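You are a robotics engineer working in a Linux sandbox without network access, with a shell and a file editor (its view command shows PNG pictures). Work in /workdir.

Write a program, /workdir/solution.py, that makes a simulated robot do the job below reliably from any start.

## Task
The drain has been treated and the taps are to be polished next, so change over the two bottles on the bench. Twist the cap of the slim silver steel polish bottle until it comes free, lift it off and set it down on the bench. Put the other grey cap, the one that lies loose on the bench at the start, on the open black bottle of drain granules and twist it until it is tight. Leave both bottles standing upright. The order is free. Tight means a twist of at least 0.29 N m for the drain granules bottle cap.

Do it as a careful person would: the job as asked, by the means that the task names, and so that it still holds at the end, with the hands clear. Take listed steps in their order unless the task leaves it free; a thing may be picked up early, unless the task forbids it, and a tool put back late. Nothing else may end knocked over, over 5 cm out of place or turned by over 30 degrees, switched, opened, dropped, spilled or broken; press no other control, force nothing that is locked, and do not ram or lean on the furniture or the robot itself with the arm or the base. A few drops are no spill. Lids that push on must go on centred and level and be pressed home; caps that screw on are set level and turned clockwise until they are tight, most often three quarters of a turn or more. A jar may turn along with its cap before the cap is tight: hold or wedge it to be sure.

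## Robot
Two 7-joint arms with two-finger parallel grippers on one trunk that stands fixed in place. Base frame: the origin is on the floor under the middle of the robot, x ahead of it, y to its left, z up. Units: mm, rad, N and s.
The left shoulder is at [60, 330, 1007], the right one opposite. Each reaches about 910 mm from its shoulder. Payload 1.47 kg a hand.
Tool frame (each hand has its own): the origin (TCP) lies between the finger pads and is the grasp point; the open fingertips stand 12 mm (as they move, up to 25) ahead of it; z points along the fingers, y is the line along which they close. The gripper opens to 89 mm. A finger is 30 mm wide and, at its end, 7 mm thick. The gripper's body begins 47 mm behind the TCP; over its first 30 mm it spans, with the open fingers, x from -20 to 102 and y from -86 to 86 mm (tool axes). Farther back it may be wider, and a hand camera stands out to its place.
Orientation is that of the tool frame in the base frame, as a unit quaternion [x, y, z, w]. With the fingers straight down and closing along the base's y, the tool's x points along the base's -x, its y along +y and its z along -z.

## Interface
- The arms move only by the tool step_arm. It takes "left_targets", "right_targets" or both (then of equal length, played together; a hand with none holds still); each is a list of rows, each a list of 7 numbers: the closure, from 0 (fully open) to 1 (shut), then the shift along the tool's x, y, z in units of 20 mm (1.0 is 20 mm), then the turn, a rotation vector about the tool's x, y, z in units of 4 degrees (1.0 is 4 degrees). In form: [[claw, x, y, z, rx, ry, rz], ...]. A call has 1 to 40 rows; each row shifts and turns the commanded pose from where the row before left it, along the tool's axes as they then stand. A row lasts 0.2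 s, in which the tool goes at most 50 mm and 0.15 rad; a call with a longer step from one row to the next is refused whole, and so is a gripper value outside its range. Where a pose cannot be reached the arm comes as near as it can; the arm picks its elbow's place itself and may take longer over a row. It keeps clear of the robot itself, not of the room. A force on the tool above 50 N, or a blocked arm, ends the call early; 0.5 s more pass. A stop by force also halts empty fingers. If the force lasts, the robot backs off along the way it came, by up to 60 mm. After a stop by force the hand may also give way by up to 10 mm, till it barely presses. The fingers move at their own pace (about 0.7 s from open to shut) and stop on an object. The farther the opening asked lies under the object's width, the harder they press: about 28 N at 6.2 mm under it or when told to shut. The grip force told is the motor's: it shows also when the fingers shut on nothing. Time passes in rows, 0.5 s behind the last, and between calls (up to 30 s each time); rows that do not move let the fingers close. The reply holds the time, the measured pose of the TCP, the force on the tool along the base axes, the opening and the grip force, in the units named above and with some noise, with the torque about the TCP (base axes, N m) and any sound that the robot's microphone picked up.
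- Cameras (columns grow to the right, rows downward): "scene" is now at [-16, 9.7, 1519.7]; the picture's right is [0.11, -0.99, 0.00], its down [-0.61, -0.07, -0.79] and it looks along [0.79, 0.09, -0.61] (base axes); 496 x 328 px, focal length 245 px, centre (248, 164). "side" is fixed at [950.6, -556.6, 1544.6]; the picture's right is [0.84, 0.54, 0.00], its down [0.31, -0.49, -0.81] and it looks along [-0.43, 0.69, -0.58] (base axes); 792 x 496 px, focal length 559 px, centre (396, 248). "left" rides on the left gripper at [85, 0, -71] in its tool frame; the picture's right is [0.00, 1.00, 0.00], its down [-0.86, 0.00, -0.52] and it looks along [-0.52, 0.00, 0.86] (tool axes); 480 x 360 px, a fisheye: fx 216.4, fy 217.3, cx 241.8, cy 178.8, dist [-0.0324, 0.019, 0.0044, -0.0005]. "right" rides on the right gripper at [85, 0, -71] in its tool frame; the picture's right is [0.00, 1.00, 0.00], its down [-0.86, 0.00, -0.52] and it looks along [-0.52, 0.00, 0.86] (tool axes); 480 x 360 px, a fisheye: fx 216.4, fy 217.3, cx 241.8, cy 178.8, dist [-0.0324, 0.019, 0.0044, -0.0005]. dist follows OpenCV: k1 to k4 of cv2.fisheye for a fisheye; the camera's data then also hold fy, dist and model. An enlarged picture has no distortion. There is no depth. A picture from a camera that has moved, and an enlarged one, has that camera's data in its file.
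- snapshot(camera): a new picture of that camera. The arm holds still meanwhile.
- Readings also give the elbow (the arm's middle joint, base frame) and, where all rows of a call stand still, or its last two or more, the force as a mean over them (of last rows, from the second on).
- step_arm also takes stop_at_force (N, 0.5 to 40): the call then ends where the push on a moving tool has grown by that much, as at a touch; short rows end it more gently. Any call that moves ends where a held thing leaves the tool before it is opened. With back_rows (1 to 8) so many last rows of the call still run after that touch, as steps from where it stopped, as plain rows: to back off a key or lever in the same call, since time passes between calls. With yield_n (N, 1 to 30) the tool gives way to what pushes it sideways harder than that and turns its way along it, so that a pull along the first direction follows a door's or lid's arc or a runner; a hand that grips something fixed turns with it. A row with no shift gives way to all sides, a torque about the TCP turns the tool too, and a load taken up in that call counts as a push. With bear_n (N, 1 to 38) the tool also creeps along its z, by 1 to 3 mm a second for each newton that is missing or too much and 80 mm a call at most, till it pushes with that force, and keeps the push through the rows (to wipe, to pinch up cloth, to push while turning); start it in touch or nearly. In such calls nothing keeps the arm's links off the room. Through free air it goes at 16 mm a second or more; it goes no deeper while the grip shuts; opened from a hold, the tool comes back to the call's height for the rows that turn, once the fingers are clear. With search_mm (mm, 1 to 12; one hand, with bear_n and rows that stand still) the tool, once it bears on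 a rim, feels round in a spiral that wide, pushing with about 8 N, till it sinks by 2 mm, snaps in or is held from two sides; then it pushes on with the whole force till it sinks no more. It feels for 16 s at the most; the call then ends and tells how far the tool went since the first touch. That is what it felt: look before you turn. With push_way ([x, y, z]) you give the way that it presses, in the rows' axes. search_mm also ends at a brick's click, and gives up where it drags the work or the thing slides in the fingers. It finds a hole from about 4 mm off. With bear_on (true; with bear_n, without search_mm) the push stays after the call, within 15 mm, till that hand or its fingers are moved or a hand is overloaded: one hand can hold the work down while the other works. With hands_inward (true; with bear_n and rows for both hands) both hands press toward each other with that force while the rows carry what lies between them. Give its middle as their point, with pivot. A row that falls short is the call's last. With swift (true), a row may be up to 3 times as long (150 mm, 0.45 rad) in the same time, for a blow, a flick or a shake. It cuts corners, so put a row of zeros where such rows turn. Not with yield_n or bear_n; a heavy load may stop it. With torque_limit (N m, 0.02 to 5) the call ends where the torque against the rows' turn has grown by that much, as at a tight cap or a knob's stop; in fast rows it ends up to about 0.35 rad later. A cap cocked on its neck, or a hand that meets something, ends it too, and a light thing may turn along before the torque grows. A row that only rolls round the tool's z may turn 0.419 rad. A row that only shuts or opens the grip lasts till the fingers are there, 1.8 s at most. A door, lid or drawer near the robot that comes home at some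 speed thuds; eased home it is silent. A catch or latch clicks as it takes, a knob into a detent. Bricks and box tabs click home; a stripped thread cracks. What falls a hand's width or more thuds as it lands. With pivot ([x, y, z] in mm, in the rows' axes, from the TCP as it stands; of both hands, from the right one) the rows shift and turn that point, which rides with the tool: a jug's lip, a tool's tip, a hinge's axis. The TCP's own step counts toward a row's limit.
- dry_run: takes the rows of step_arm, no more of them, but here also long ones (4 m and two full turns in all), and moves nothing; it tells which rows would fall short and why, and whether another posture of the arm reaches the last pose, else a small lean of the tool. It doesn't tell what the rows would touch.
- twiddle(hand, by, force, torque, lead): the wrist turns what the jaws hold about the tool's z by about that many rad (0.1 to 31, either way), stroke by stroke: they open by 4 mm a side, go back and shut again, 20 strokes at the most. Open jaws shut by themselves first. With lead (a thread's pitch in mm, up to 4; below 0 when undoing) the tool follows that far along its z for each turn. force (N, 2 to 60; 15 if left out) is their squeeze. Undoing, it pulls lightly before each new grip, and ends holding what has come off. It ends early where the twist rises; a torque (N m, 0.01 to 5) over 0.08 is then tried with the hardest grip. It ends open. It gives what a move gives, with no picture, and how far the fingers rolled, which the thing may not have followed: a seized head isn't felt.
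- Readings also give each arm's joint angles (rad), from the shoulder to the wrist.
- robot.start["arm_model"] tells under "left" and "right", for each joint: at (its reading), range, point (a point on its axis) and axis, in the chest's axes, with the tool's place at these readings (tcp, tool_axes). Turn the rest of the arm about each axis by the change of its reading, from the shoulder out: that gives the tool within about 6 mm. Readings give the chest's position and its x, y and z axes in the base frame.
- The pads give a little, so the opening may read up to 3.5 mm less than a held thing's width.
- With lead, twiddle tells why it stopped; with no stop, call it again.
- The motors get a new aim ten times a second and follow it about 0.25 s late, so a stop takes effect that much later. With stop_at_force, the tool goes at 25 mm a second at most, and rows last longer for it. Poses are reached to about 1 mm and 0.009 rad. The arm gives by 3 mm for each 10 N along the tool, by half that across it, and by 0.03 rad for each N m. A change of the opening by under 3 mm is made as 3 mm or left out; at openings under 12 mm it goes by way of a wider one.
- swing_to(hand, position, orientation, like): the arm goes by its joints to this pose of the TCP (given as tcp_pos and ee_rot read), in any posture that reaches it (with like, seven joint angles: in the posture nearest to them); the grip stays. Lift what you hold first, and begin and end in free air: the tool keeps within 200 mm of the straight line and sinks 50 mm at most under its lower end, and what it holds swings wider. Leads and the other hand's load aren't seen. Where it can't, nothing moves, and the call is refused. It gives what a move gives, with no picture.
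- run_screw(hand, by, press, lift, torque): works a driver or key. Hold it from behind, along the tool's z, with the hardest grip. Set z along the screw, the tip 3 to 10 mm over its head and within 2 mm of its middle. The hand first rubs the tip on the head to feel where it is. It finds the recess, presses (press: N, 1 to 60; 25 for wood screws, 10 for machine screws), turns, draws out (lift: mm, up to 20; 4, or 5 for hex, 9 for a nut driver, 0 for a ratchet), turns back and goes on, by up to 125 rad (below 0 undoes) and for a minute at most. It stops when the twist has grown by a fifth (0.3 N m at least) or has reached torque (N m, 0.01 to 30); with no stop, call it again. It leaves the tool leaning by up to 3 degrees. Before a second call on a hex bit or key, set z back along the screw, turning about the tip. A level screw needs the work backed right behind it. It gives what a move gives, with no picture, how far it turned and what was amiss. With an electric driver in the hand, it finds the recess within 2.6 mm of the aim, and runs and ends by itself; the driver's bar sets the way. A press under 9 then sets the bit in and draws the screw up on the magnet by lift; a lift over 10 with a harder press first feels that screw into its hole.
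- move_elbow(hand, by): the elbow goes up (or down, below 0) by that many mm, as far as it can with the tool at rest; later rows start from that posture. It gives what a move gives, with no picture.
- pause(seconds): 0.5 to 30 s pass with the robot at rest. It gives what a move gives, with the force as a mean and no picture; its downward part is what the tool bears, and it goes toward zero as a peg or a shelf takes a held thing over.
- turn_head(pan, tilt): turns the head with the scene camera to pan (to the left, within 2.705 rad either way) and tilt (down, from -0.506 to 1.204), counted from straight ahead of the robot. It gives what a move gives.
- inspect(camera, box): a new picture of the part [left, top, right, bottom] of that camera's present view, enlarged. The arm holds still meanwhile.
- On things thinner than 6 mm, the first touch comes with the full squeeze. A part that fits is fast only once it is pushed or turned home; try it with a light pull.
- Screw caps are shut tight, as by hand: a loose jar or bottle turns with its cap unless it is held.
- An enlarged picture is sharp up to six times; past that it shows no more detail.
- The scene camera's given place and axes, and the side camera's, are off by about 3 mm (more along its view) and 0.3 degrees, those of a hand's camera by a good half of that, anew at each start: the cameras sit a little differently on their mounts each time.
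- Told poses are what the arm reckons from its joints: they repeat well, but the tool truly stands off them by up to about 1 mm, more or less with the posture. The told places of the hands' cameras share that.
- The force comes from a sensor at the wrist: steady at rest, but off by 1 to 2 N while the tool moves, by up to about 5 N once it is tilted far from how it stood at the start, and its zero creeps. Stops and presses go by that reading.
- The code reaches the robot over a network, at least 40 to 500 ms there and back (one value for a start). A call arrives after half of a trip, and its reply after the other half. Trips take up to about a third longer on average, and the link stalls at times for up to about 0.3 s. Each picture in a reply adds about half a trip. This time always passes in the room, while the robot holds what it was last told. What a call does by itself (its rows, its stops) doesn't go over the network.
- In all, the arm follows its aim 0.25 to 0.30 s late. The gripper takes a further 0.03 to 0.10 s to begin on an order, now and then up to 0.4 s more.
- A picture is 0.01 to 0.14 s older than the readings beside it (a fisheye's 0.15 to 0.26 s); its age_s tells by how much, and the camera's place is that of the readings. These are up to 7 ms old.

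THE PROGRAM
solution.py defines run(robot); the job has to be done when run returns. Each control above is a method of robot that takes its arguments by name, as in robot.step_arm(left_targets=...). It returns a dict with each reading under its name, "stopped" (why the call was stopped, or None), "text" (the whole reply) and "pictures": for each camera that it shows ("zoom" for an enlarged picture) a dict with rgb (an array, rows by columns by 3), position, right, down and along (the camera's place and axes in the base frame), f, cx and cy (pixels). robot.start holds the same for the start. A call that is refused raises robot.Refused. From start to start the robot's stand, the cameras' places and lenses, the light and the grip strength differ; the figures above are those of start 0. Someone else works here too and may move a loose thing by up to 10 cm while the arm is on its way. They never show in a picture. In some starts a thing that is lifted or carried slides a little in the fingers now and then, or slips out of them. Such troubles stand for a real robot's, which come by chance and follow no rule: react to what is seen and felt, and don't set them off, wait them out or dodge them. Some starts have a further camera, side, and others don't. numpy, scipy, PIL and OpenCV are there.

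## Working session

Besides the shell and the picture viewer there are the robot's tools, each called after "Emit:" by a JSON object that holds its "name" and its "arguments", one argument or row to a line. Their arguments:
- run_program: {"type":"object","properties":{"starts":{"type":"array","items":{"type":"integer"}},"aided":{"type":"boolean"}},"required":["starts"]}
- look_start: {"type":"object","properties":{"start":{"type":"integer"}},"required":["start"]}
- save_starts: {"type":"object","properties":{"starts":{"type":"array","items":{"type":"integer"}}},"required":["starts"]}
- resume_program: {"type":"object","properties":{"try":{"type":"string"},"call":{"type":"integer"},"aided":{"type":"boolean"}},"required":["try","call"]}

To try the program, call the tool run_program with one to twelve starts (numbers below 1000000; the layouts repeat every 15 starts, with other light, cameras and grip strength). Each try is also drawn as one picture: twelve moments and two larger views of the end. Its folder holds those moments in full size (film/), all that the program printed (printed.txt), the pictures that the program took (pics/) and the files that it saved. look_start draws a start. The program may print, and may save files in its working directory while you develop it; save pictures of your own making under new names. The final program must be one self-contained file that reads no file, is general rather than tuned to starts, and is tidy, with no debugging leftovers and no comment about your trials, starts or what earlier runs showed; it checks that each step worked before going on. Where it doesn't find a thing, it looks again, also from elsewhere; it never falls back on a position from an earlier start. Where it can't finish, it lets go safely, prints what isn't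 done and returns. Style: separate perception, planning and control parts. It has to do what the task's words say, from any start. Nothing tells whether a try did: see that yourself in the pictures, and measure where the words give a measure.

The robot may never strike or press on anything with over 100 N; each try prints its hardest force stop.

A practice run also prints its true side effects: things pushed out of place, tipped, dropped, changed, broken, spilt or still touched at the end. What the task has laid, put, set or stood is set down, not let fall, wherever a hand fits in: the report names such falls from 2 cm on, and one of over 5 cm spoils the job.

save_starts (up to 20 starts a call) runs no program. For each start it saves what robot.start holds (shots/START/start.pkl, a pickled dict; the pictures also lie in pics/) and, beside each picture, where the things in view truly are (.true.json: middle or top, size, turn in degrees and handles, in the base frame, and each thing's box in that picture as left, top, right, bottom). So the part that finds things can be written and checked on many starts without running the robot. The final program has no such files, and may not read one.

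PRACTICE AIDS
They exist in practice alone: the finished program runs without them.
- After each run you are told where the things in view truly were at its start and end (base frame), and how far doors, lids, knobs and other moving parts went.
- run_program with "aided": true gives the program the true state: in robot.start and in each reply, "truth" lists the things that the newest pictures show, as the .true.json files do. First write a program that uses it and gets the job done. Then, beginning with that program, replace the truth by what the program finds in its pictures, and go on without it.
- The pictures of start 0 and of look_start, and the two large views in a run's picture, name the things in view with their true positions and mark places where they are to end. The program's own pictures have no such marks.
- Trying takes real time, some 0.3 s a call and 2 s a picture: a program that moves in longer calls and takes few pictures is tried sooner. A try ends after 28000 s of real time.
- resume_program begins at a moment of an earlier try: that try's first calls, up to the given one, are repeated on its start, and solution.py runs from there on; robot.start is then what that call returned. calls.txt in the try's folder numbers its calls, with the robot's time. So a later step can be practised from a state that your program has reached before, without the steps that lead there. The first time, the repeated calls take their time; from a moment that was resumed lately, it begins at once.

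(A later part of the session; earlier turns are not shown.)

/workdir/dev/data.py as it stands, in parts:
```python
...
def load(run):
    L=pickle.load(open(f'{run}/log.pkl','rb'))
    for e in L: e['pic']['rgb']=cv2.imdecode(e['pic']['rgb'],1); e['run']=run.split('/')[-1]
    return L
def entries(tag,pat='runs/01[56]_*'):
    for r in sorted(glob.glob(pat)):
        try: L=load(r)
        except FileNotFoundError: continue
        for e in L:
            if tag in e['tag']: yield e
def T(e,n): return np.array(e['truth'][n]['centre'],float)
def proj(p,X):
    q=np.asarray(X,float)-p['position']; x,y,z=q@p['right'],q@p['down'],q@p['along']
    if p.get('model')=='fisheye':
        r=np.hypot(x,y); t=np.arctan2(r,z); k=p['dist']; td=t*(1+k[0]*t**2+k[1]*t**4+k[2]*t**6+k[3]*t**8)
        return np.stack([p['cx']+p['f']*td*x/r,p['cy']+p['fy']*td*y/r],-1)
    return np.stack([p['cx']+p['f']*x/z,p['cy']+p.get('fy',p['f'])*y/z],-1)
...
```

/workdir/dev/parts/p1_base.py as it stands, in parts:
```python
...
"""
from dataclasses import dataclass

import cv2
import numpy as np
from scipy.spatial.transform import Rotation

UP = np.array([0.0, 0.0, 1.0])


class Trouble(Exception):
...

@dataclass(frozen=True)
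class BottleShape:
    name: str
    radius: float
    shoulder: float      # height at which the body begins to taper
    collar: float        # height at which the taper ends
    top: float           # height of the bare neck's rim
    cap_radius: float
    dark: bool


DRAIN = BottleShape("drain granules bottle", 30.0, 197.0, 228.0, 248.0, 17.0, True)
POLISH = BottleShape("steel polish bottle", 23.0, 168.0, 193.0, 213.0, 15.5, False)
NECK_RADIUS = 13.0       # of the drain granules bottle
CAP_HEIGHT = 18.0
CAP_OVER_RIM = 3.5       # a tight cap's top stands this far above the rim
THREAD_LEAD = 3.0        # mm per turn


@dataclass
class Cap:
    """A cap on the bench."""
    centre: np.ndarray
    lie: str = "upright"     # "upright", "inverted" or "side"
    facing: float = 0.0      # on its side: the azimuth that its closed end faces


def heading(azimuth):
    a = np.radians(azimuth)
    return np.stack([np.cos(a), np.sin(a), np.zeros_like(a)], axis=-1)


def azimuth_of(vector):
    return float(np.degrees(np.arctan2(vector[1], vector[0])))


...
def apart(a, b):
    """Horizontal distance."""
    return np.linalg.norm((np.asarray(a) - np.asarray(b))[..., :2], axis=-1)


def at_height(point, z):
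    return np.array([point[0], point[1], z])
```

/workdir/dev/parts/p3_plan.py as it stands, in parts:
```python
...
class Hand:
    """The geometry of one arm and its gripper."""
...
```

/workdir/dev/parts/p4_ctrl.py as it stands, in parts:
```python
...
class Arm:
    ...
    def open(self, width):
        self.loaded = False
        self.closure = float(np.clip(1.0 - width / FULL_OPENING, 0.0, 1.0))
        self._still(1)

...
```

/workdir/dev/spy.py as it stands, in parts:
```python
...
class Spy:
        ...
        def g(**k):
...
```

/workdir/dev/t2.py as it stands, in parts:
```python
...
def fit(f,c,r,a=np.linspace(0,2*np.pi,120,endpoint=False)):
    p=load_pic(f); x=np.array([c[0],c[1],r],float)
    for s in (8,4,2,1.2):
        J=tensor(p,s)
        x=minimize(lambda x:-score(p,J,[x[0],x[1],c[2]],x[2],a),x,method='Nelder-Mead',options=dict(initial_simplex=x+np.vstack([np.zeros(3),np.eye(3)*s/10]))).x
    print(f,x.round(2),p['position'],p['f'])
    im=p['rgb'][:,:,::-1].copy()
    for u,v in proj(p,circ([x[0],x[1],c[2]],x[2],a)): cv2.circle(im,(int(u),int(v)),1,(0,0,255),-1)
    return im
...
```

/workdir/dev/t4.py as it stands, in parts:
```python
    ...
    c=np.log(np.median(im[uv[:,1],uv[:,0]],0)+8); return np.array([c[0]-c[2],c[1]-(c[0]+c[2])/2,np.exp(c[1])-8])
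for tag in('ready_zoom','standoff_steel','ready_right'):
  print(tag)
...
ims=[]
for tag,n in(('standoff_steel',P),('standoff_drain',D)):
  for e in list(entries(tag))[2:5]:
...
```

```bash
cd /workdir && python - <<'E'
s=open('dev/parts/p1_base.py').read()
s=s.replace("""from dataclasses import dataclass

import cv2
import numpy as np
from scipy.spatial.transform import Rotation
""","""from dataclasses import dataclass
from functools import cached_property

import cv2
import numpy as np
from scipy.ndimage import map_coordinates
from scipy.optimize import minimize
from scipy.spatial.transform import Rotation
""")
a=s.index("@dataclass(frozen=True)"); b=s.index("def heading")
s=s[:a]+'''@dataclass(frozen=True)
class BottleShape:
    name: str
    radius: float
    label: tuple         # lowest and highest point of the label
    shoulder: float      # height at which the body begins to taper
    top: float           # height of the bare neck's rim
    neck_radius: float
    cap_radius: float
    dark: bool


DRAIN = BottleShape("drain granules bottle", 30.0, (24.0, 143.0), 195.0, 248.0, 13.0, 17.0, True)
POLISH = BottleShape("steel polish bottle", 23.0, (22.0, 122.0), 170.0, 213.0, 12.0, 15.5, False)
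COLLAR_RADIUS = 16.6     # the grey ring under the neck of the drain granules bottle
COLLAR_DEPTH = 19.5      # below the rim
CAP_HEIGHT = 18.0
CAP_WALL = 2.6
CAP_OVER_RIM = 3.5       # a tight cap's top stands this far above the rim
THREAD_LEAD = 3.0        # mm per turn


@dataclass
class Cap:
    """A cap on the bench."""
    centre: np.ndarray
    lie: str = "upright"     # "upright", "inverted" or "side"
    axis: float = 0.0        # on its side: the azimuth of its axis


'''+s[b:]
open('dev/parts/p1_base.py','w').write(s)
E
cat > dev/parts/p2_see.py <<'E'
# =============================================================================
# Perception
# =============================================================================
# Patterns are sets of points about a thing's axis: x toward the camera, z up.

class View:
    """A picture with its camera, and the layers that the finders work on."""

    def __init__(self, picture):
        self.rgb = picture["rgb"].astype(np.float32)
        self.position = np.array(picture["position"], dtype=float)
        self.axes = np.array([picture["right"], picture["down"], picture["along"]], dtype=float)
        self.focal = np.array([picture["f"], picture.get("fy", picture["f"])])
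        self.centre = np.array([picture["cx"], picture["cy"]])
        self.fisheye = picture["dist"] if picture.get("model") == "fisheye" else None
        self.size = np.array(self.rgb.shape[1::-1])
        self._edges = {}

    def project(self, points):
        local = (np.asarray(points) - self.position) @ self.axes.T
        if self.fisheye is None:
            plane = local[..., :2] / np.maximum(local[..., 2:], 1e-3)
        else:
            off_axis = np.linalg.norm(local[..., :2], axis=-1, keepdims=True) + 1e-9
            angle = np.arctan2(off_axis, local[..., 2:])
            bent = angle * np.polyval([*self.fisheye[::-1], 1.0], angle ** 2)
            plane = local[..., :2] / off_axis * bent
        return self.centre + self.focal * plane

    def on_plane(self, pixel, z):
        """Where the ray through a pixel of an undistorted picture is at height z."""
        ray = np.append((pixel - self.centre) / self.focal, 1.0) @ self.axes
        return self.position + ray * (z - self.position[2]) / ray[2]

    def place(self, pattern, anchors):
        """The pattern at each of the anchors, turned toward the camera."""
        anchors = np.asarray(anchors)
        toward = (self.position - anchors) * [1.0, 1.0, 0.0]
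        toward /= np.linalg.norm(toward, axis=-1, keepdims=True)
        axes = np.stack([toward, np.cross(UP, toward), np.broadcast_to(UP, toward.shape)], axis=-2)
        return anchors[..., None, :] + pattern @ axes

    def sample(self, layer, points):
        return self._at(layer, self.project(points))

    @staticmethod
    def _at(layer, pixels):
        return map_coordinates(layer, [pixels[..., 1] - 0.5, pixels[..., 0] - 0.5], order=1)

    @cached_property
    def _colour(self):
        """Warmth, greenness and lightness, each as a log ratio to the bench's wood."""
        red, green, blue = np.moveaxis(np.log(cv2.GaussianBlur(self.rgb, (0, 0), 1.0) + 8.0), 2, 0)
        colour = np.stack([red - blue, green - (red + blue) / 2, green])
        woody = (colour[0] > 0.19) & (abs(colour[1] - 0.06) < 0.06)
        woody &= green > np.percentile(green, 90) - 0.7
        wood = np.median(colour[:, woody], axis=1) if woody.sum() > 500 else [0.35, 0.06, 5.1]
        return colour - np.reshape(wood, (3, 1, 1))

    @property
    def light(self):
        return self._colour[2]

    @cached_property
    def wood(self):
        warmth, green, _ = self._colour
        unlike = np.hypot(np.minimum(warmth, -0.3 * warmth), 1.5 * green)
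        return np.clip((0.22 - unlike) / 0.12, 0.0, 1.0)

    @cached_property
    def grey(self):
        warmth, green, _ = self._colour
        unlike = np.hypot(warmth + 0.34, 2.0 * (green + 0.06))
        return np.clip((0.27 - unlike) / 0.12, 0.0, 1.0)

    def edge_support(self, outline, anchors, blur):
        """How well edges in the picture run along an outline (an array of point pairs)."""
        if blur not in self._edges:
            image = cv2.GaussianBlur(np.sqrt(self.rgb + 4.0), (0, 0), blur)
            gx, gy = (cv2.Sobel(image, cv2.CV_32F, *order, scale=blur / 8)
                      for order in ((1, 0), (0, 1)))
            self._edges[blur] = [(a * b).sum(axis=2) for a, b in ((gx, gx), (gx, gy), (gy, gy))]
        first, second = (self.project(self.place(outline[:, k], anchors)) for k in (0, 1))
        xx, xy, yy = (self._at(layer, (first + second) / 2) for layer in self._edges[blur])
        tx, ty = np.moveaxis(second - first, -1, 0)
        along = (xx * tx * tx + 2 * xy * tx * ty + yy * ty * ty) / (tx * tx + ty * ty + 1e-9)
        across = xx + yy - along
        return np.mean((abs(across) + 0.003) ** 0.25 - (abs(along) + 0.003) ** 0.25, axis=-1)


def ring(radius, z, span=180.0, count=12):
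    """Points on a level circle, up to `span` degrees either side of the near point."""
    return radius * heading(np.linspace(-span, span, count)) + z * UP


def segments(*polylines):
    return np.concatenate([np.stack([line[:-1], line[1:]], axis=1) for line in polylines])


def grid(centre, span, step):
    steps = np.arange(-span, span + step / 2, step)
    return np.asarray(centre) + np.stack(np.meshgrid(steps, steps, [0.0]), axis=-1).reshape(-1, 3)


def fit_outline(views, outline, guess, blurs, step):
    """Shift an outline in space until it lies on the edges of all views."""
    def support(anchor, blur):
        return np.mean([view.edge_support(outline, anchor, blur) for view in views])

    for blur in blurs:
        simplex = guess + np.vstack([np.zeros(3), step * blur * np.eye(3)])
        guess = minimize(lambda anchor: -support(anchor, blur), guess, method="Nelder-Mead",
                         options={"initial_simplex": simplex, "xatol": 0.02}).x
    return guess, support(guess, blurs[-1])


def bottle_outline(shape):
    def flanks(radius, low, high, count):
        heights = np.linspace(low, high, count)[:, None] * UP
        return heights + [0.0, radius, 0.0], heights - [0.0, radius, 0.0]

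    return segments(*flanks(shape.radius, 2.0, shape.shoulder, 25), ring(shape.radius, 0.0, 70, 15),
                    *(ring(shape.radius, z, 70, 11) for z in shape.label))


def bottle_likeness(view, shape, feet):
    """How much the picture looks as if the bottle stood at each of the feet (up to 1)."""
    def mean(layer, *patterns):
        return view.sample(layer, view.place(np.vstack(patterns), feet)).mean(axis=-1)

    def band(low, high):
        return [ring(shape.radius, z, 52.0, 4) for z in np.linspace(low, high, 5)]

    label = band(shape.label[0] + 8.0, shape.label[1] - 8.0)
    darkness = np.clip(-view.light - 0.6, 0.0, 0.6) / 0.6
    body = mean(darkness, *band(shape.label[1] + 8.0, shape.shoulder))
    foot = mean(darkness, *band(6.0, shape.label[0] - 6.0))
    cues = [mean(view.grey, *label), 1.0 - mean(darkness, *label),
            body if shape.dark else 1.0 - body,
            foot if shape.dark else mean(view.grey, *band(shape.label[1], shape.shoulder + 10.0)),
            mean(view.wood, ring(shape.radius + 14.0, 0.0, 100.0)),
            np.clip(view.edge_support(bottle_outline(shape), feet, 2.0) / 0.35, 0.0, 1.0)]
    return np.prod(0.2 + 0.8 * np.array(cues), axis=0)


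def find_bottle(views, shape, feet):
    """The foot of a bottle that stands at about one of the given places, or None."""
    def likeness(places):
        return np.mean([bottle_likeness(view, shape, places) for view in views], axis=0)

    guess = feet[np.argmax(likeness(feet))]
    foot, _ = fit_outline(views, bottle_outline(shape), guess, (2.0, 1.0), 1.5)
    return foot, likeness(foot)


def cap_candidates(view, radius, places):
    """Those of the places where a small grey thing lies on bare wood, the likeliest first."""
    inside = view.sample(view.grey, view.place(ring(0.5 * radius, 0.0, 150.0, 6), places))
    around = view.sample(view.wood, view.place(ring(2.1 * radius, 0.0, 165.0), places))
    merit = inside.mean(axis=-1) * around.mean(axis=-1)
    found = []
    while merit.max() > 0.35 and len(found) < 4:
        found.append(places[np.argmax(merit)])
        merit[apart(places, found[-1]) < 3.0 * radius] = 0.0
    return found


def cap_silhouette(view, cap, radius, grow, scale):
    """A mask of the cap, in a picture shrunk by `scale`."""
    axis, spoke = (heading(cap.axis), UP) if cap.lie == "side" else (UP, heading(0.0))
    circle = ring(radius + grow, 0.0, count=33) @ np.array([spoke, np.cross(axis, spoke), axis])
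    ends = cap.centre + (CAP_HEIGHT / 2 + grow) * np.array([axis, -axis])
    pixels = view.project((ends[:, None] + circle).reshape(-1, 3)) / scale - 0.5
    mask = np.zeros(view.size[::-1] // scale, np.uint8)
    cv2.fillConvexPoly(mask, cv2.convexHull(np.int32(16 * pixels)), 1, shift=4)
    return mask.astype(np.float32)


def recognise_cap(view, radius, bench):
    """The cap in an enlarged picture of a patch of the bench, or None."""
    scale = 3
    layer = cv2.resize(view.grey - view.wood, view.size // scale, interpolation=cv2.INTER_AREA)
    middle = view.size // scale // 2

    def match(lie, axis, pixel):
        z = bench + (radius if lie == "side" else CAP_HEIGHT / 2)
        cap = Cap(view.on_plane(pixel, z), lie, axis)
        core, body, halo = (cap_silhouette(view, cap, radius, g, scale) for g in (-4.0, 0.0, 3.0))
        weights = [(core, 0.1), (body - core, 0.15), (halo - body, -0.25)]
        kernel = sum(mask * weight / max(mask.sum(), 1.0) for mask, weight in weights)
        merit = 0.5 + cv2.filter2D(layer, -1, kernel, borderType=cv2.BORDER_CONSTANT)
        _, best, _, peak = cv2.minMaxLoc(merit)
        pixel = pixel + scale * (peak - middle)
        return best, Cap(view.on_plane(pixel, z), lie, axis)

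    lies = [("upright", 0.0)] + [("side", axis) for axis in np.arange(0.0, 180.0, 4.0)]
    _, cap = max((match(*lie, view.size / 2) for lie in lies[::3]), key=lambda m: m[0])
    merit, cap = max((match(*lie, view.project(cap.centre)) for lie in lies), key=lambda m: m[0])
    return cap, merit


def cap_outline(radius):
    return segments(ring(radius, 0.0, count=73))


def neck_outline(shape):
    return segments(ring(shape.neck_radius, 0.0, count=49),
                    ring(COLLAR_RADIUS, -COLLAR_DEPTH, 100.0, 33),
                    ring(shape.neck_radius, -COLLAR_DEPTH, 70.0, 21))
E
cat > dev/lib.py <<'E'
import sys; sys.path.insert(0,'dev')
from data import *
for _f in ('p1_base','p2_see','p3_plan'): exec(compile(open(f'dev/parts/{_f}.py').read(),_f,'exec'))
def draw(v,pts,im=None,c=(255,0,0),k=1):
    im=cv2.resize(v.rgb.astype(np.uint8),None,fx=k,fy=k,interpolation=cv2.INTER_CUBIC) if im is None else im
    for u,w in v.project(pts).reshape(-1,2)*k-.5:
        if abs(u)<5000 and abs(w)<5000: cv2.circle(im,(int(u*16),int(w*16)),14,c,-1,cv2.LINE_AA,4)
    return im
def lay(v): return np.uint8(np.dstack([v.wood*200,v.grey*200,np.clip(-v.light-.6,0,.6)/.6*255]))
E
cat > dev/t5.py <<'E'
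exec(open('dev/lib.py').read())
import time
ims=[]
for r in sorted(glob.glob('runs/01[56]_*')):
    L=load(r); g=lambda t:[e for e in L if e['tag']==t][0]
    z,h=g('ready_zoom'),g('ready_right'); vz,vh=View(z['pic']),View(h['pic'])
    out=r[9:]
    for sh,n,tag in((DRAIN,D,'standoff_drain'),(POLISH,P,'standoff_steel')):
        t=at_height(T(z,n),860); t0=time.time()
        feet=np.stack(np.meshgrid(np.arange(560,920,8.),np.arange(-330,380,6.),[840.]),-1).reshape(-1,3)
        f,m=find_bottle([vz],sh,feet)
        lk=bottle_likeness(vz,sh,feet); second=lk[apart(feet,feet[np.argmax(lk)])>70].max()
        f2,m2=find_bottle([vz,vh],sh,np.vstack([grid(vz.position+(f-vz.position)*k,6,3) for k in np.arange(.95,1.051,.005)]))
        vl=View(g(tag)['pic']); f3,m3=find_bottle([vl],sh,grid(t+[10,20,2],110,5))
        out+=f' | {f-t} {m:.2f}/{second:.2f} {f2-t} {m2:.2f} {f3-t} {m3:.2f}'
    print(out.replace('  ',' '),round(time.time()-t0,1))
    if len(ims)<9: ims+=[lay(vz),lay(vh),lay(vl)]
grid_=__import__('data').grid; grid_(ims,3,330)
E
python dev/t5.py
```

```text
start2 | [ 3.88 -7.62 2.41] 0.98/0.07 [-5.74 -6.92 10.35] 0.81 [-4.36 1.69 -0.16] 0.65 | [ 11.94 -4.75 -10.17] 1.00/0.60 [-2.95 -8.9  7.01] 0.94 [-6.65 5.76 -2.29] 0.98 0.5
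start10 | [-0.87 -4.19 1.67] 0.99/0.08 [-3.61 -3.9  4.89] 0.82 [-1.96 2.45 -1.28] 0.68 | [ 22.69  0.67 -23.85] 0.99/0.62 [-2.32 -5.49 2.83] 0.93 [-3.11 4.56 -1.69] 1.00 0.5
start3 | [ 0.04 -0.27 6.23] 0.98/0.08 [-2.21 -0.29 6.92] 0.81 [-1.49 -1.87 1.42] 0.62 | [-3.52 -0.97 8.22] 1.00/0.66 [-3.07 -1.16 5.95] 0.91 [-1.85 -1.7  1.37] 1.00 0.5
start4 | [3.33 3.06 0.23] 0.98/0.08 [0.83 3.43 2.34] 0.87 [-0.5 -3.04 -2.37] 0.69 | [ 22.2  10.07 -20.94] 1.00/0.64 [0.88 3.71 2.24] 0.93 [-1.32 -1.58 -1.57] 1.00 0.5
start5 | [-1.73 -3.52 4.92] 0.99/0.08 [-0.82 -3.5  3.85] 0.89 [ 14.39 -10.58  1.36] 0.61 | [ 61.72 12.23 -55.53] 0.99/0.61 [ 1.34 -3.8  0.44] 0.91 [1.05 0.37 3.85] 0.98 0.5
start6 | [ 1.32 -9.83 -7.8 ] 0.99/0.08 [-9.27 -9.82 0.36] 0.59 [ 0.54 -2.1  2.3 ] 0.68 | [ 15.64 -5.79 -22.6 ] 1.00/0.66 [ -6.12 -11.02 -1.22] 0.89 [-0.11 -2.08 1.87] 1.00 0.5
start7 | [ 4.92 3.11 -1.95] 0.96/0.08 [2.1 3.11 0.12] 0.86 [-5.68 0.98 -0.26] 0.70 | [-6.8  1.49 6.6 ] 0.98/0.57 [ 2.7  4.25 -2.05] 0.90 [-1.36 -1.95 5.45] 0.84 0.5
start8 | [13.98 -0.53 -1.17] 0.96/0.07 [1.01 0.1 8.98] 0.85 [-3.13 1.54 0.83] 0.63 | [-0.45 -1.12 7.94] 0.99/0.62 [ 1.84 -0.72 5.9 ] 0.91 [-4.93 3.58 0.77] 0.95 0.5
start9 | [ 5.27 2.57 -1.21] 0.96/0.08 [ 4.42 2.57 -1.56] 0.85 [-1.52 1.67 -0.09] 0.61 | [-1.17 1.75 1.02] 0.98/0.62 [ 5.46 3.47 -4.42] 0.90 [-2.65 2.26 -0.39] 1.00 0.5
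```

View /workdir/pics/m.png

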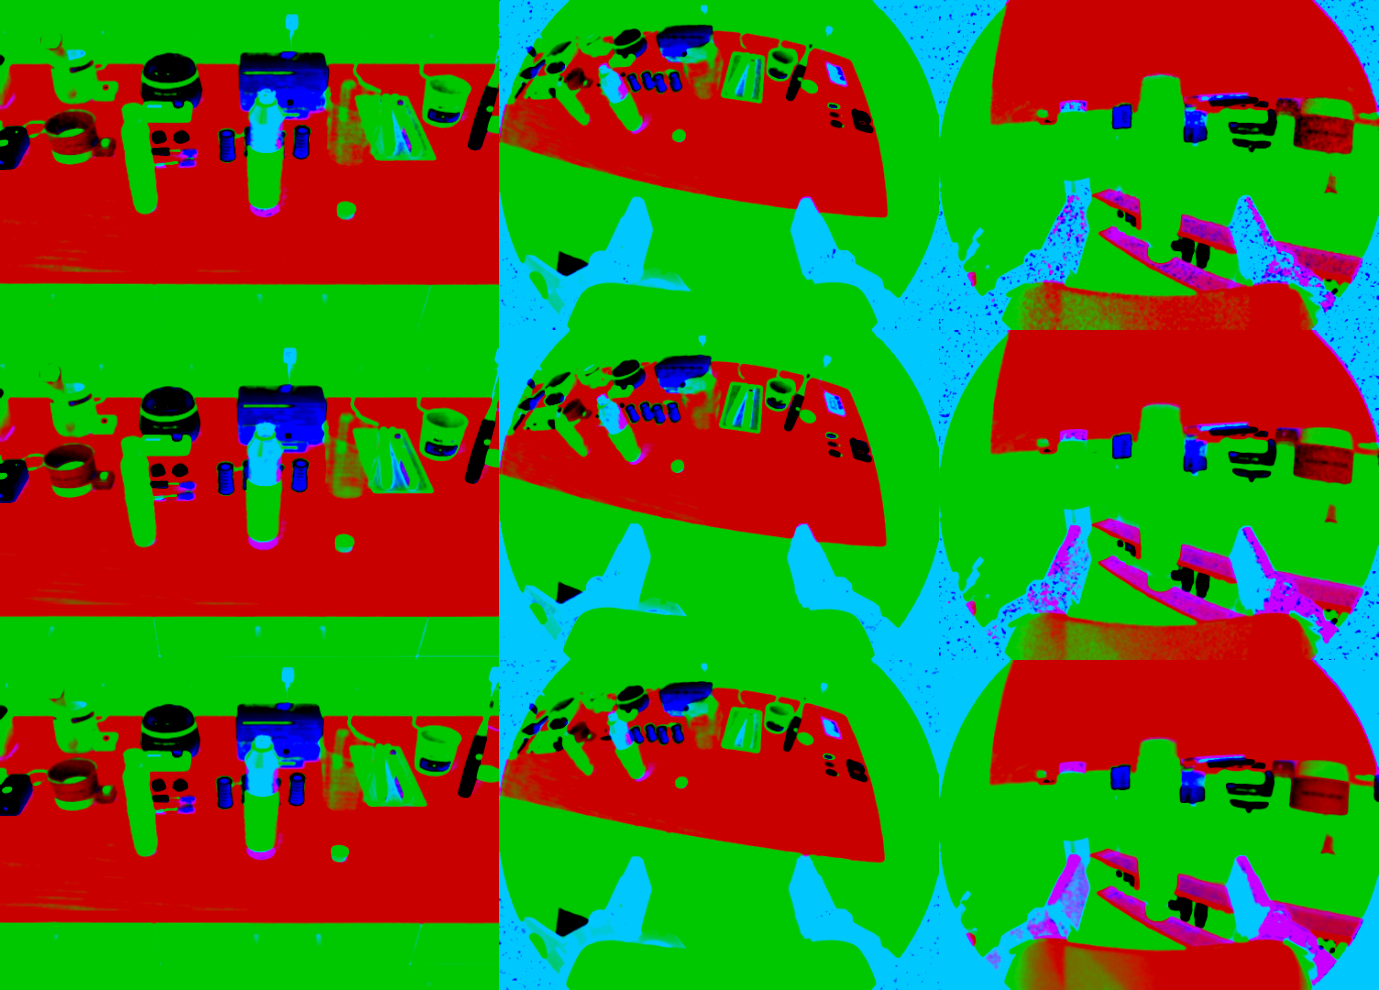

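```bash
cd /workdir && python - <<'E'
s=open('dev/parts/p2_see.py').read()
a=s.index("def fit_outline"); b=s.index("def cap_candidates")
s=s[:a]+'''def fit_outline(view, outline, guess, blurs, step):
    """Shift an outline in space until it lies on the picture's edges."""
    for blur in blurs:
        simplex = guess + np.vstack([np.zeros(3), step * blur * np.eye(3)])
        guess = minimize(lambda anchor: -view.edge_support(outline, anchor, blur), guess,
                         method="Nelder-Mead",
                         options={"initial_simplex": simplex, "xatol": 0.02}).x
    return guess, view.edge_support(outline, guess, blurs[-1])


def bottle_outline(shape):
    def flanks(radius, low, high, count):
        heights = np.linspace(low, high, count)[:, None] * UP
        return heights + [0.0, radius, 0.0], heights - [0.0, radius, 0.0]

    return segments(*flanks(shape.radius, 2.0, shape.shoulder, 25), ring(shape.radius, 0.0, 70, 15),
                    *(ring(shape.radius, z, 70, 11) for z in shape.label))


def bottle_likeness(view, shape, feet):
    """How much the picture looks as if the bottle stood at each of the feet (up to 1)."""
    def mean(layer, *patterns):
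        return view.sample(layer, view.place(np.vstack(patterns), feet)).mean(axis=-1)

    def band(low, high):
        return [ring(shape.radius, z, 52.0, 4) for z in np.linspace(low, high, 5)]

    low, high = shape.label
    darkness = np.clip((-view.light - 0.7) / 0.6, 0.0, 1.0)
    body = band(high + 8.0, shape.shoulder)
    cues = [mean(view.grey, *band(low + 8.0, high - 8.0)),
            1.0 - mean(darkness, *band(high - 45.0, high - 8.0)),
            mean(darkness if shape.dark else 1.0 - darkness, *body),
            mean(darkness, *band(6.0, low - 6.0)) if shape.dark else mean(view.grey, *body),
            mean(view.wood, ring(shape.radius + 16.0, 0.0, 70.0)),
            np.clip(view.edge_support(bottle_outline(shape), feet, 2.0) / 0.4, 0.0, 1.0)]
    return np.prod(0.1 + 0.9 * np.array(cues), axis=0)


def find_bottle(view, shape, feet):
    """The foot of a bottle that stands at about one of the given places, or None."""
    guess = feet[np.argmax(bottle_likeness(view, shape, feet))]
    depths = view.position + np.outer([0.9, 0.95, 1.0, 1.05, 1.1], guess - view.position)
    foot, _ = max((fit_outline(view, bottle_outline(shape), start, (2.0, 1.0), 1.5)
                   for start in depths), key=lambda fit: fit[1])
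    return foot, bottle_likeness(view, shape, foot)


'''+s[b:]
open('dev/parts/p2_see.py','w').write(s)
E
cat > dev/t5.py <<'E'
exec(open('dev/lib.py').read())
import time
ims=[]
np.set_printoptions(precision=1)
for r in sorted(glob.glob('runs/01[56]_*')):
    L=load(r); g=lambda t:[e for e in L if e['tag']==t][0]
    z,h=g('ready_zoom'),g('ready_right'); vz,vh=View(z['pic']),View(h['pic'])
    out=r[9:]
    for sh,n,tag in((DRAIN,D,'standoff_drain'),(POLISH,P,'standoff_steel')):
        t=at_height(T(z,n),860); t0=time.time()
        feet=np.stack(np.meshgrid(np.arange(560,920,8.),np.arange(-330,380,6.),[820.]),-1).reshape(-1,3)
        f,m=find_bottle(vz,sh,feet)
        lk=bottle_likeness(vz,sh,feet); second=lk[apart(feet,feet[np.argmax(lk)])>70].max()
        vl=View(g(tag)['pic']); G=grid(t+[10,20,7],110,5); f3,m3=find_bottle(vl,sh,G)
        lk=bottle_likeness(vl,sh,G); s3=lk[apart(G,G[np.argmax(lk)])>70].max()
        out+=f' | {f-t} {m:.2f}/{second:.2f} {f3-t} {m3:.2f}/{s3:.2f}'
        if len(ims)<8:
            for v,ff in((vz,f),(vl,f3)):
                u=int(v.project(ff+100*UP)[0])*2; ims.append(draw(v,v.place(bottle_outline(sh)[:,0],ff),k=2)[:,u-110:u+110])
    print(out.replace('  ',' '),round(time.time()-t0,1))
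grid_=__import__('data').grid; grid_(ims,8,600)
E
python dev/t5.py
```

```text
start2 | [ 4.2 -7.1 2.1] 0.97/0.01 [-4.3 1.7 -0.2] 0.53/0.08 | [-6.1 -9.4 9.1] 1.00/0.59 [91.8 36.6 7.7] 0.68/0.65 0.8
start10 | [ 8.6 -4.3 -6.8] 0.99/0.01 [-2.  2.4 -1.3] 0.56/0.09 | [-18.4 -9.7 13.9] 0.98/0.63 [82.2 43.1 8.2] 0.73/0.67 0.8
start3 | [ 0. -0.3 6.2] 0.96/0.01 [-1.5 -1.9 1.4] 0.49/0.08 | [-3.5 -1.  8.2] 1.00/0.60 [-1.8 -1.7 1.4] 0.99/0.67 0.8
start4 | [3.3 3.1 0.2] 0.98/0.02 [-0.5 -3. -2.4] 0.58/0.08 | [1.2 3.7 1.4] 0.99/0.60 [77.4 41.3 9. ] 0.62/0.70 0.7
start5 | [-1.7 -3.5 4.9] 0.98/0.01 [ 2.3 -1.1 4.7] 0.45/0.08 | [-2.3 -4.7 3.6] 0.99/0.57 [1. 0.4 3.8] 0.98/0.61 0.8
start6 | [ 1.3 -9.8 -7.8] 0.98/0.01 [ 0.5 -2.1 2.3] 0.55/0.09 | [-18.7 -13.9  6.9] 0.99/0.59 [-0.1 -2.1 1.9] 0.99/0.73 0.8
start7 | [ 4.9 3.1 -2. ] 0.94/0.02 [-5.8 1. -0.2] 0.60/0.09 | [-6.8 1.6 6.6] 0.98/0.54 [-7.2 3.1 0. ] 0.99/0.74 0.8
start8 | [14. -0.5 -1.2] 0.94/0.01 [-3.1 1.5 0.8] 0.50/0.08 | [-0.5 -1.1 7.9] 0.99/0.58 [-4.9 3.6 0.7] 0.99/0.66 0.7
start9 | [ 8.7 2.5 -4.6] 0.93/0.02 [-1.5 1.7 -0.1] 0.47/0.09 | [-1.1 1.8 1. ] 0.98/0.59 [-2.7 2.3 -0.4] 1.00/0.74 0.8
```

View /workdir/pics/m.png

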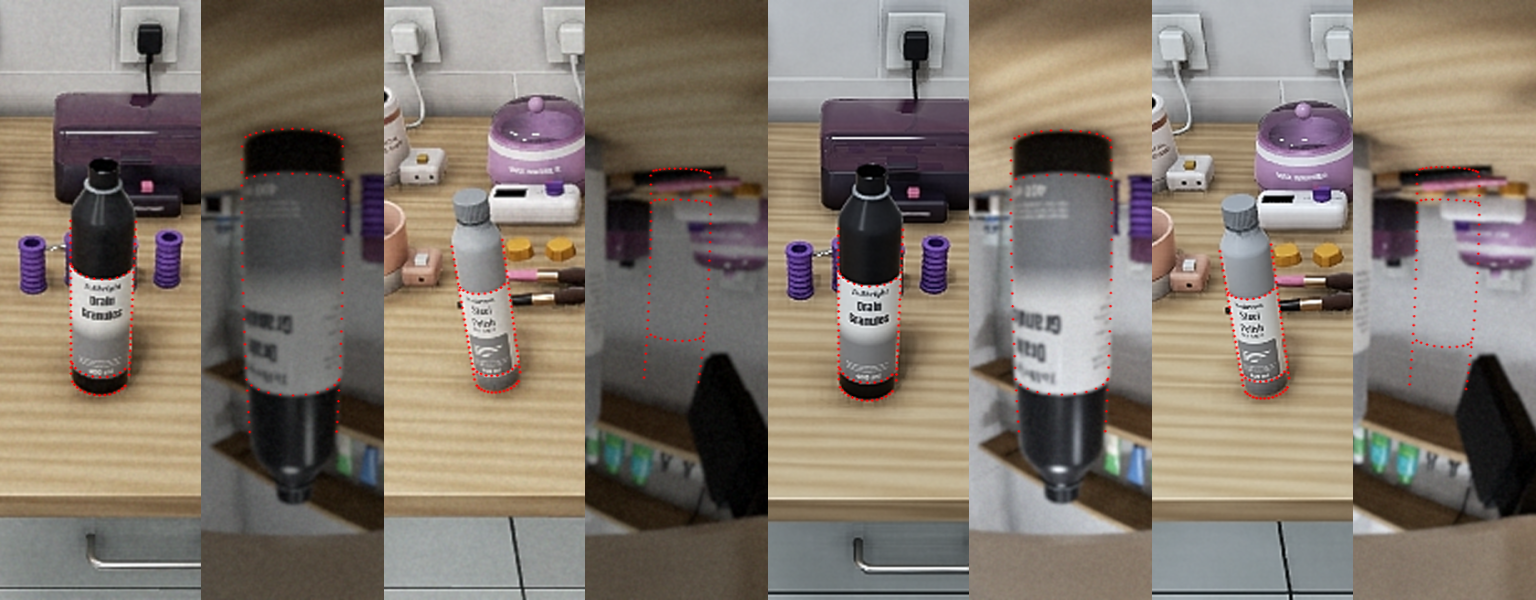

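```bash
cd /workdir && python - <<'E'
s=open('dev/parts/p2_see.py').read()
a=s.index("    low, high = shape.label\n"); b=s.index("def find_bottle")
s=s[:a]+'''    low, high = shape.label
    foot = band(6.0, low - 4.0)
    white = mean(view.light, *band(high - 45.0, high - 8.0))
    blackness = [np.clip((white - mean(view.light, *part) - 0.5) / 0.6, 0.0, 1.0)
                 for part in (band(high + 8.0, shape.shoulder), foot)]
    cues = [mean(view.grey, *band(low + 8.0, high - 8.0)),
            np.clip(white + 1.3, 0.0, 1.0),
            blackness[0] if shape.dark else 1.0 - blackness[0],
            blackness[1] if shape.dark else np.clip(2.0 - 2.0 * mean(view.wood, *foot), 0.0, 1.0),
            mean(view.wood, ring(shape.radius + 14.0, 0.0, 100.0)),
            np.clip(view.edge_support(bottle_outline(shape), feet, 1.5) / 0.5, 0.0, 1.0)]
    if np.ndim(feet)==1 and DEBUG: print(np.round(cues,2), view.edge_support(bottle_outline(shape), feet, 1.5).round(2))
    return np.prod(0.1 + 0.9 * np.array(cues), axis=0)


'''+s[b:]
open('dev/parts/p2_see.py','w').write(s)
E
cat > dev/t5.py <<'E'
exec(open('dev/lib.py').read())
import time
ims=[]
np.set_printoptions(precision=2)
for k,r in enumerate(sorted(glob.glob('runs/01[56]_*'))):
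    DEBUG=k in(0,6)
    L=load(r); g=lambda t:[e for e in L if e['tag']==t][0]
    z,h=g('ready_zoom'),g('ready_right'); vz,vh=View(z['pic']),View(h['pic'])
    out=r[9:]
    for sh,n,tag in((DRAIN,D,'standoff_drain'),(POLISH,P,'standoff_steel')):
        t=at_height(T(z,n),860); t0=time.time()
        feet=np.stack(np.meshgrid(np.arange(560,920,8.),np.arange(-330,380,6.),[845.]),-1).reshape(-1,3)
        f,m=find_bottle(vz,sh,feet); fh,mh=find_bottle(vh,sh,feet)
        lk=bottle_likeness(vz,sh,feet); second=lk[apart(feet,feet[np.argmax(lk)])>70].max()
        vl=View(g(tag)['pic']); G=np.vstack([grid(t+[10,-8,dz],110,4) for dz in(-9,-3,3,9)]); f3,m3=find_bottle(vl,sh,G)
        lk=bottle_likeness(vl,sh,G); s3=lk[apart(G,G[np.argmax(lk)])>70].max()
        out+=f' | {(f-t).round()} {m:.2f}/{second:.2f} {(fh-t).round()} {mh:.2f} {(f3-t).round(1)} {m3:.2f}/{s3:.2f}'
    print(out.replace('  ',' '),round(time.time()-t0,1))
E
python dev/t5.py
```

```text
[1. 1. 1. 1. 1. 1.] 0.94
[0.97 1.   1.   1.   1.   1.  ] 0.72
[1. 1. 1. 1. 1. 1.] 0.69
[1.   1.   1.   1.   1.   0.96] 0.48
[0.89 1.   1.   0.58 1.   0.97] 0.48
[1. 1. 1. 1. 1. 1.] 0.52
start2 | [ 4. -7. 2.] 1.00/0.01 [ 8. 8. -8.] 0.97 [-4.3 1.7 -0.2] 1.00/0.18 | [ -6. -10.  9.] 0.97/0.47 [ 2. 0. -0.] 0.54 [-6.7 5.8 -2.3] 1.00/0.47 2.0
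start10 | [ 9. -4. -7.] 1.00/0.01 [ 6. 7. -6.] 0.93 [-2.  2.4 -1.3] 1.00/0.23 | [ 5. -4. -4.] 0.93/0.46 [ 4. 5. -3.] 0.57 [-3.1 4.6 -1.7] 1.00/0.48 1.9
start3 | [ 0. -0. 6.] 0.99/0.00 [ 4. 7. -6.] 0.92 [-1.5 -1.9 1.4] 1.00/0.19 | [-4. -1. 8.] 0.98/0.45 [-1. 3. -2.] 0.42 [-1.8 -1.7 1.4] 1.00/0.57 2.0
start4 | [3. 3. 0.] 0.99/0.01 [ 7. 11. -6.] 0.90 [-0.4 -3.2 -2.1] 1.00/0.20 | [1. 4. 1.] 0.99/0.50 [2. 4. 3.] 0.49 [-1.4 -1.5 -1.6] 1.00/0.53 2.0
start5 | [ 5. -4. -1.] 1.00/0.01 [ 9.  7. -12.] 0.92 [ 2.3 -1.  4.7] 1.00/0.20 | [-2. -5. 4.] 0.96/0.50 [ 4. 2. -7.] 0.41 [1.1 0.4 3.8] 1.00/0.52 2.0
start6 | [ 1. -10. -8.] 1.00/0.00 [ 6. 4. -5.] 0.96 [ 0.5 -2.1 2.3] 1.00/0.20 | [-19. -14.  7.] 1.00/0.48 [ 1. -2. 1.] 0.58 [-0.1 -2.1 1.9] 1.00/0.61 2.0
[0.99 1.   1.   1.   1.   1.  ] 0.94
[0.87 1.   1.   1.   1.   1.  ] 0.8
[1. 1. 1. 1. 1. 1.] 0.86
[0.98 1.   1.   1.   1.   0.94] 0.47
[0.85 1.   1.   0.42 1.   1.  ] 0.53
[0.99 1.   1.   1.   1.   1.  ] 0.66
start7 | [ 5. 3. -2.] 0.99/0.01 [ 5. 7. -6.] 0.89 [-5.8 1. -0.2] 1.00/0.22 | [-7. 1. 7.] 0.93/0.45 [ 3. 6. -4.] 0.41 [-7.2 3.1 0. ] 0.99/0.60 2.0
start8 | [14. -1. -1.] 0.98/0.01 [ 9. 10. -5.] 0.92 [-3.1 1.5 0.8] 0.97/0.20 | [-0. -1. 8.] 0.98/0.48 [ 6. 8. -2.] 0.43 [-4.9 3.6 0.8] 1.00/0.58 2.0
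start9 | [ 9. 3. -5.] 0.99/0.01 [ 9.  9. -12.] 0.92 [-1.5 1.7 -0.1] 0.97/0.20 | [-1. 2. 1.] 0.98/0.43 [ 6. 4. -5.] 0.44 [-5.2 4.9 -1.7] 1.00/0.62 2.0
```

```bash
cd /workdir && sed -i '/and DEBUG/d' dev/parts/p2_see.py && cat > dev/t6.py <<'E'
exec(open('dev/lib.py').read())
import time
ims=[]
np.set_printoptions(precision=1)
for k,r in enumerate(sorted(glob.glob('runs/01[56]_*'))):
    L=load(r); out=r[9:]
    places=np.stack(np.meshgrid(np.arange(520,960,4.),np.arange(-620,420,4.),[869.]),-1).reshape(-1,3)
    for e in L:
        v=View(e['pic'])
        if e['tag'] in('ready_zoom','ready_right','tipped_right1','tipped_zoom2'):
            c=cap_candidates(v,17,places); 
            if k<3: print('  ',e['tag'],[x[:2] for x in c])
        if 'cap_zoom' in e['tag']:
            t0=time.time(); cap,m=recognise_cap(v,17,860)
            tr=e['truth'][C]; out+=f" {cap.lie[0]}{cap.axis:.0f}/{tr['tilt']} {(cap.centre-tr['centre'])[:2].round().astype(int)} {m:.2f};"
            if k in(0,3) and len(ims)<16:
                im=v.rgb.astype(np.uint8); cs=cv2.findContours(cap_silhouette(v,cap,17,0,1).astype(np.uint8),0,2)[0]; cv2.drawContours(im,cs,-1,(255,0,0),2); ims+=[im,lay(v)]
    print(out,round(time.time()-t0,2))
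__import__('data').grid(ims,8,190)
E
python dev/t6.py
```

```text
   ready_zoom [array([ 724., -184.]), array([736., 192.]), array([884., 384.]), array([740., -20.])]
   ready_right [array([ 720., -172.]), array([740., 212.]), array([744., -20.]), array([ 596., -532.])]
   tipped_right1 [array([ 708., -304.]), array([ 604., -444.]), array([732., -20.]), array([ 896., -264.])]
   tipped_zoom2 [array([ 688., -304.]), array([892., 360.]), array([740., -32.]), array([952., 316.])]
start2 u0/0 [-2  0] 0.92; s92/90 [2 0] 0.93; s92/90 [2 0] 0.92; s92/90 [1 0] 0.96; s88/90 [-2  0] 0.97; u0/174 [1 0] 0.93; s88/90 [ 1 -2] 0.81; s88/90 [ 2 -1] 0.81; s88/90 [0 0] 0.95; s88/90 [-1 -1] 0.96; u0/0 [-1 -1] 0.94; 0.18
   ready_zoom [array([ 724., -180.]), array([724., 192.]), array([876., 384.]), array([736., -28.])]
   ready_right [array([ 716., -172.]), array([736., 208.]), array([744., -16.]), array([ 604., -524.])]
   tipped_right1 [array([ 708., -300.]), array([ 620., -432.]), array([728., -20.]), array([672.,  96.])]
   tipped_zoom2 [array([ 684., -288.]), array([876., 388.]), array([ 880., -200.]), array([724., -16.])]
start10 u0/0 [0 1] 0.92; s92/90 [-1  2] 0.93; s88/90 [-1  1] 0.92; s88/90 [0 2] 0.96; s88/90 [0 2] 0.96; u0/180 [1 1] 0.91; u0/180 [0 1] 0.92; s84/90 [-2  1] 0.81; s84/90 [-1  1] 0.81; s84/90 [1 1] 0.96; s92/90 [0 2] 0.90; u0/0 [0 1] 0.93; 0.17
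   ready_zoom [array([ 776., -176.]), array([784., 200.]), array([936., 376.]), array([792., -24.])]
   ready_right [array([ 768., -172.]), array([788., 212.]), array([792., -16.]), array([ 944., -264.])]
   tipped_right1 [array([ 716., -300.]), array([776., -20.]), array([ 940., -264.]), array([776.,  76.])]
   tipped_zoom2 [array([ 712., -296.]), array([784., -12.]), array([944., 408.]), array([ 948., -372.])]
start3 u0/0 [-1  0] 0.92; s88/90 [-1 -2] 0.91; s88/90 [-1 -1] 0.90; s92/90 [-1 -1] 0.94; s92/90 [-1  0] 0.95; u0/175 [-2  0] 0.91; u0/175 [-1  1] 0.93; s84/90 [-1 -1] 0.81; s88/90 [-1 -1] 0.81; s88/90 [-1  1] 0.97; s88/90 [0 2] 0.97; u0/0 [-2  1] 0.92; u0/0 [-1  1] 0.92; 0.17
start4 u0/0 [0 1] 0.93; s88/90 [-1  0] 0.92; s92/90 [ 0 -1] 0.91; s88/90 [0 2] 0.96; s88/90 [1 3] 0.97; u0/180 [2 3] 0.94; u0/180 [1 4] 0.94; s84/90 [-1 -1] 0.81; s84/90 [ 0 -1] 0.81; s88/90 [0 3] 0.97; s88/90 [0 3] 0.98; u0/0 [1 3] 0.94; u0/0 [0 3] 0.95; 0.17
start5 u0/0 [-1  0] 0.91; s88/90 [-1 -1] 0.91; s84/90 [-1 -1] 0.90; s84/90 [-1 -2] 0.96; s84/90 [ 0 -1] 0.96; u0/180 [-1 -1] 0.91; u0/180 [-1  0] 0.92; s88/90 [-1 -1] 0.80; s96/90 [-1  1] 0.86; s96/90 [0 1] 0.85; u0/0 [-1  0] 0.92; u0/0 [-1  0] 0.92; 0.16
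start6 u0/0 [-1  0] 0.92; s84/90 [ 0 -1] 0.92; s88/90 [0 0] 0.95; s92/90 [0 0] 0.95; u0/175 [-1  2] 0.92; u0/175 [0 0] 0.93; s84/90 [ 0 -1] 0.81; s88/90 [0 0] 0.96; s92/90 [1 1] 0.88; u0/0 [-1  0] 0.93; 0.16
start7 u0/0 [-1  0] 0.90; s88/90 [-1 -1] 0.92; s88/90 [-1 -1] 0.91; s88/90 [-1  0] 0.97; s92/90 [-1 -1] 0.93; u0/178 [-1  0] 0.92; u0/178 [-1  0] 0.92; s88/90 [-1 -1] 0.81; s88/90 [-1 -1] 0.81; s88/90 [0 1] 0.96; s96/90 [-1  1] 0.87; 0.16
start8 u0/0 [0 0] 0.92; s88/90 [ 0 -2] 0.93; s88/90 [ 0 -2] 0.92; s88/90 [ 0 -2] 0.94; s88/90 [ 0 -1] 0.96; u0/176 [ 2 -1] 0.94; u0/176 [ 2 -1] 0.94; s84/90 [ 1 -2] 0.82; s92/90 [ 0 -1] 0.87; s88/90 [ 1 -1] 0.97; u0/0 [ 0 -1] 0.93; u0/0 [ 0 -1] 0.94; 0.16
start9 u0/0 [-5 -1] 0.88; 0.17
```

View /workdir/pics/m.png

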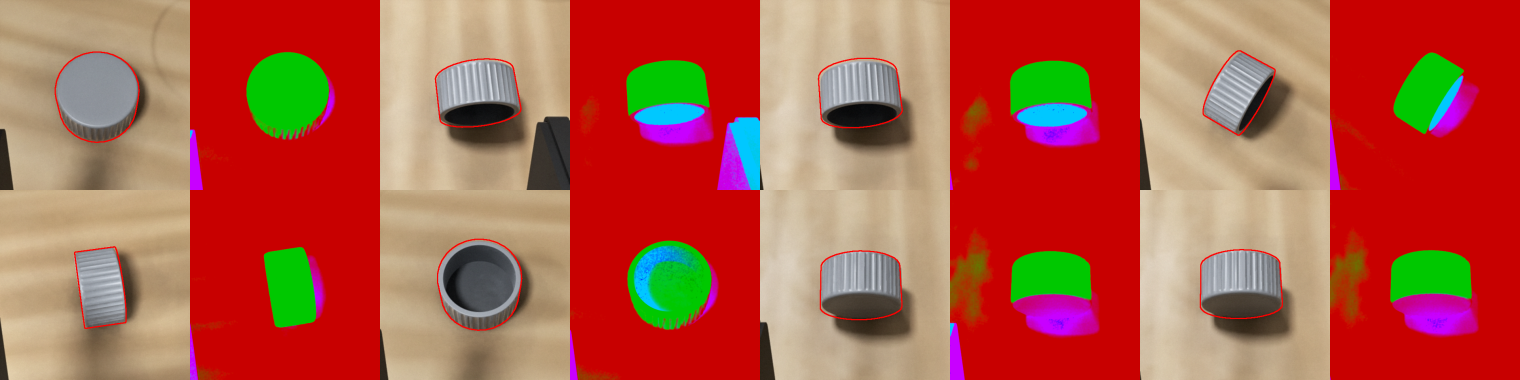

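```bash
cd /workdir && cat >> dev/parts/p2_see.py <<'E'


def find_top(view, outline, guess, span):
    """The middle of a round top near the guess, and how well its edges fit."""
    places = grid(guess, span, 0.7)
    guess = places[np.argmax(view.edge_support(outline, places, 4.0))]
    return fit_outline(view, outline, guess, (4.0, 2.0), 0.25)


def is_hollow(view, top, radius):
    """Whether a round top is a light rim about a darker inside."""
    rim, inside = (view.sample(view.light, top + ring(r, 0.0, count=37))
                   for r in (radius - CAP_WALL / 2, radius - 1.8 * CAP_WALL))
    return np.median(rim - inside)
E
cat > dev/t7.py <<'E'
exec(open('dev/lib.py').read())
import time
ims=[]
np.set_printoptions(precision=1)
rh=Hand('right',np.array([60,-330,1007.]),True,np.array([-9.9,0,17.9]))
for k,r in enumerate(sorted(glob.glob('runs/01[56]_*'))):
    L=load(r); out=r[9:]; hol=''
    for e in L:
        v=View(e['pic']); R=Rotation.from_quat(e['read']['right_ee_rot']).as_matrix(); az=azimuth_of(R[:,2]); H=np.array([heading(az),heading(az+90),UP])
        if e['tag']=='neck':
            t=at_height(T(e,D),1108); o=neck_outline(DRAIN); f,m=find_top(v,o,t+[5,-4,3],10)
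        elif e['tag'] in('between','gripped'):
            t=T(e,C)+9*UP; o=cap_outline(17); f,m=find_top(v,o,t+[3,-2,2],6)
        elif 'cap_zoom' in e['tag'] and not 45<e['truth'][C]['tilt']<135:
            cap,_=recognise_cap(v,17,862); t=T(e,C)+9*UP; o=cap_outline(17); f,m=find_top(v,o,cap.centre+9*UP,2)
            hol+=f" {e['truth'][C]['tilt']}:{is_hollow(v,f,17):.2f}/{is_hollow(v,cap.centre+9*UP,17):.2f}"
            if e['tag']!='cap_zoom0': continue
        else: continue
        out+=f" {e['tag'][0]}{H@(f-t)}{m:.2f}"
        if k in(0,3,8): ims.append(draw(v,v.place(o[:,0],f)))
    print(out.replace('  ',' '),hol)
__import__('data').grid(ims,5,300)
E
python dev/t7.py
```

```text
start2 n[-1.3 0.4 -0. ]1.11 n[-1.8 -3.  2.7]1.12 c[ 1.3 0.1 -6.7]0.75 b[-0.4 -1.7 -0.3]0.64 g[ 0.5 0.1 -6.7]0.71  0:0.01/-0.03 174:0.95/0.87 0:0.01/-0.02
start10 n[-0.4 2.6 -1.2]1.14 n[0.3 2.2 2.1]1.07 c[ 3.1 1.4 -7. ]0.78 b[0.9 0.1 0.6]0.60 g[ 2.7 1.4 -7.2]0.73  0:0.00/-0.05 180:0.94/0.85 180:0.92/0.84 0:0.01/-0.03
start3 n[-0.5 1.6 -1.1]1.12 n[-0.7 0.9 0. ]1.06 c[ 2.1 0.4 -6.1]0.74 b[ 0.6 -1.1 0.3]0.58 g[ 1.6 0.1 -6.1]0.73  0:0.01/-0.03 175:0.90/0.89 175:0.84/0.88 0:0.00/-0.04 0:0.00/-0.03
start4 n[-3.2 2.9 3.4]1.13 n[-2.3 0.9 5.4]1.07 c[ 1.7 1.4 -2.5]0.75 b[-0.3 0.4 3.6]0.61 g[ 0.3 1.9 -3. ]0.76  0:0.00/0.01 180:0.93/0.91 180:0.89/0.91 0:0.02/0.01 0:0.01/0.01
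start5 n[ 0.8 0.8 -2.2]1.22 n[ 0.4 0.2 -1.1]1.12 c[ 2.4 0.5 -7.6]0.76 b[ 0.6 -0.5 -2.3]0.59 g[ 1.  0.4 -7.5]0.68  0:0.00/-0.03 180:0.92/0.97 180:0.06/0.92 0:0.01/-0.04 0:-0.00/-0.06
start6 n[-0.6 -0.1 0.2]1.12 n[-1.2 -0.5 1.6]1.07 c[ 1.7 -0.2 -7. ]0.76 b[ 0.3 -0.9 -0.2]0.57 g[-0.8 -2.3 3.5]0.29  0:0.01/-0.04 175:0.93/0.92 175:0.91/0.77 0:0.01/-0.02
start7 n[0. 0.6 0.4]1.21 n[-1.1 0.5 1. ]1.07 c[ 1.4 0.2 -6.3]0.76 b[-0.4 -0.9 0.4]0.60 g[ 0.7 0.4 -6.6]0.74  0:0.00/-0.02 178:0.90/0.89 178:0.89/0.90
start8 n[-0.5 0.9 1.9]1.14 n[-1.2 -1.2 2.9]1.08 c[ 1.4 -0.1 -4. ]0.74 b[ 0.1 -2.  2.2]0.60 g[ 1. -0.6 -4.3]0.72  0:-0.00/-0.01 176:0.90/0.89 176:0.88/0.92 0:0.01/-0.00 0:0.01/0.00
start9 n[-0.7 -0.6 -4.4]1.14 n[-1.9 -0.5 -1.4]1.07 c[ -0.2  1.1 -10.8]0.74 b[-1.3 -2.3 -4. ]0.57 g[-1.2 0.9 2.1]0.30  0:0.01/-0.13
```

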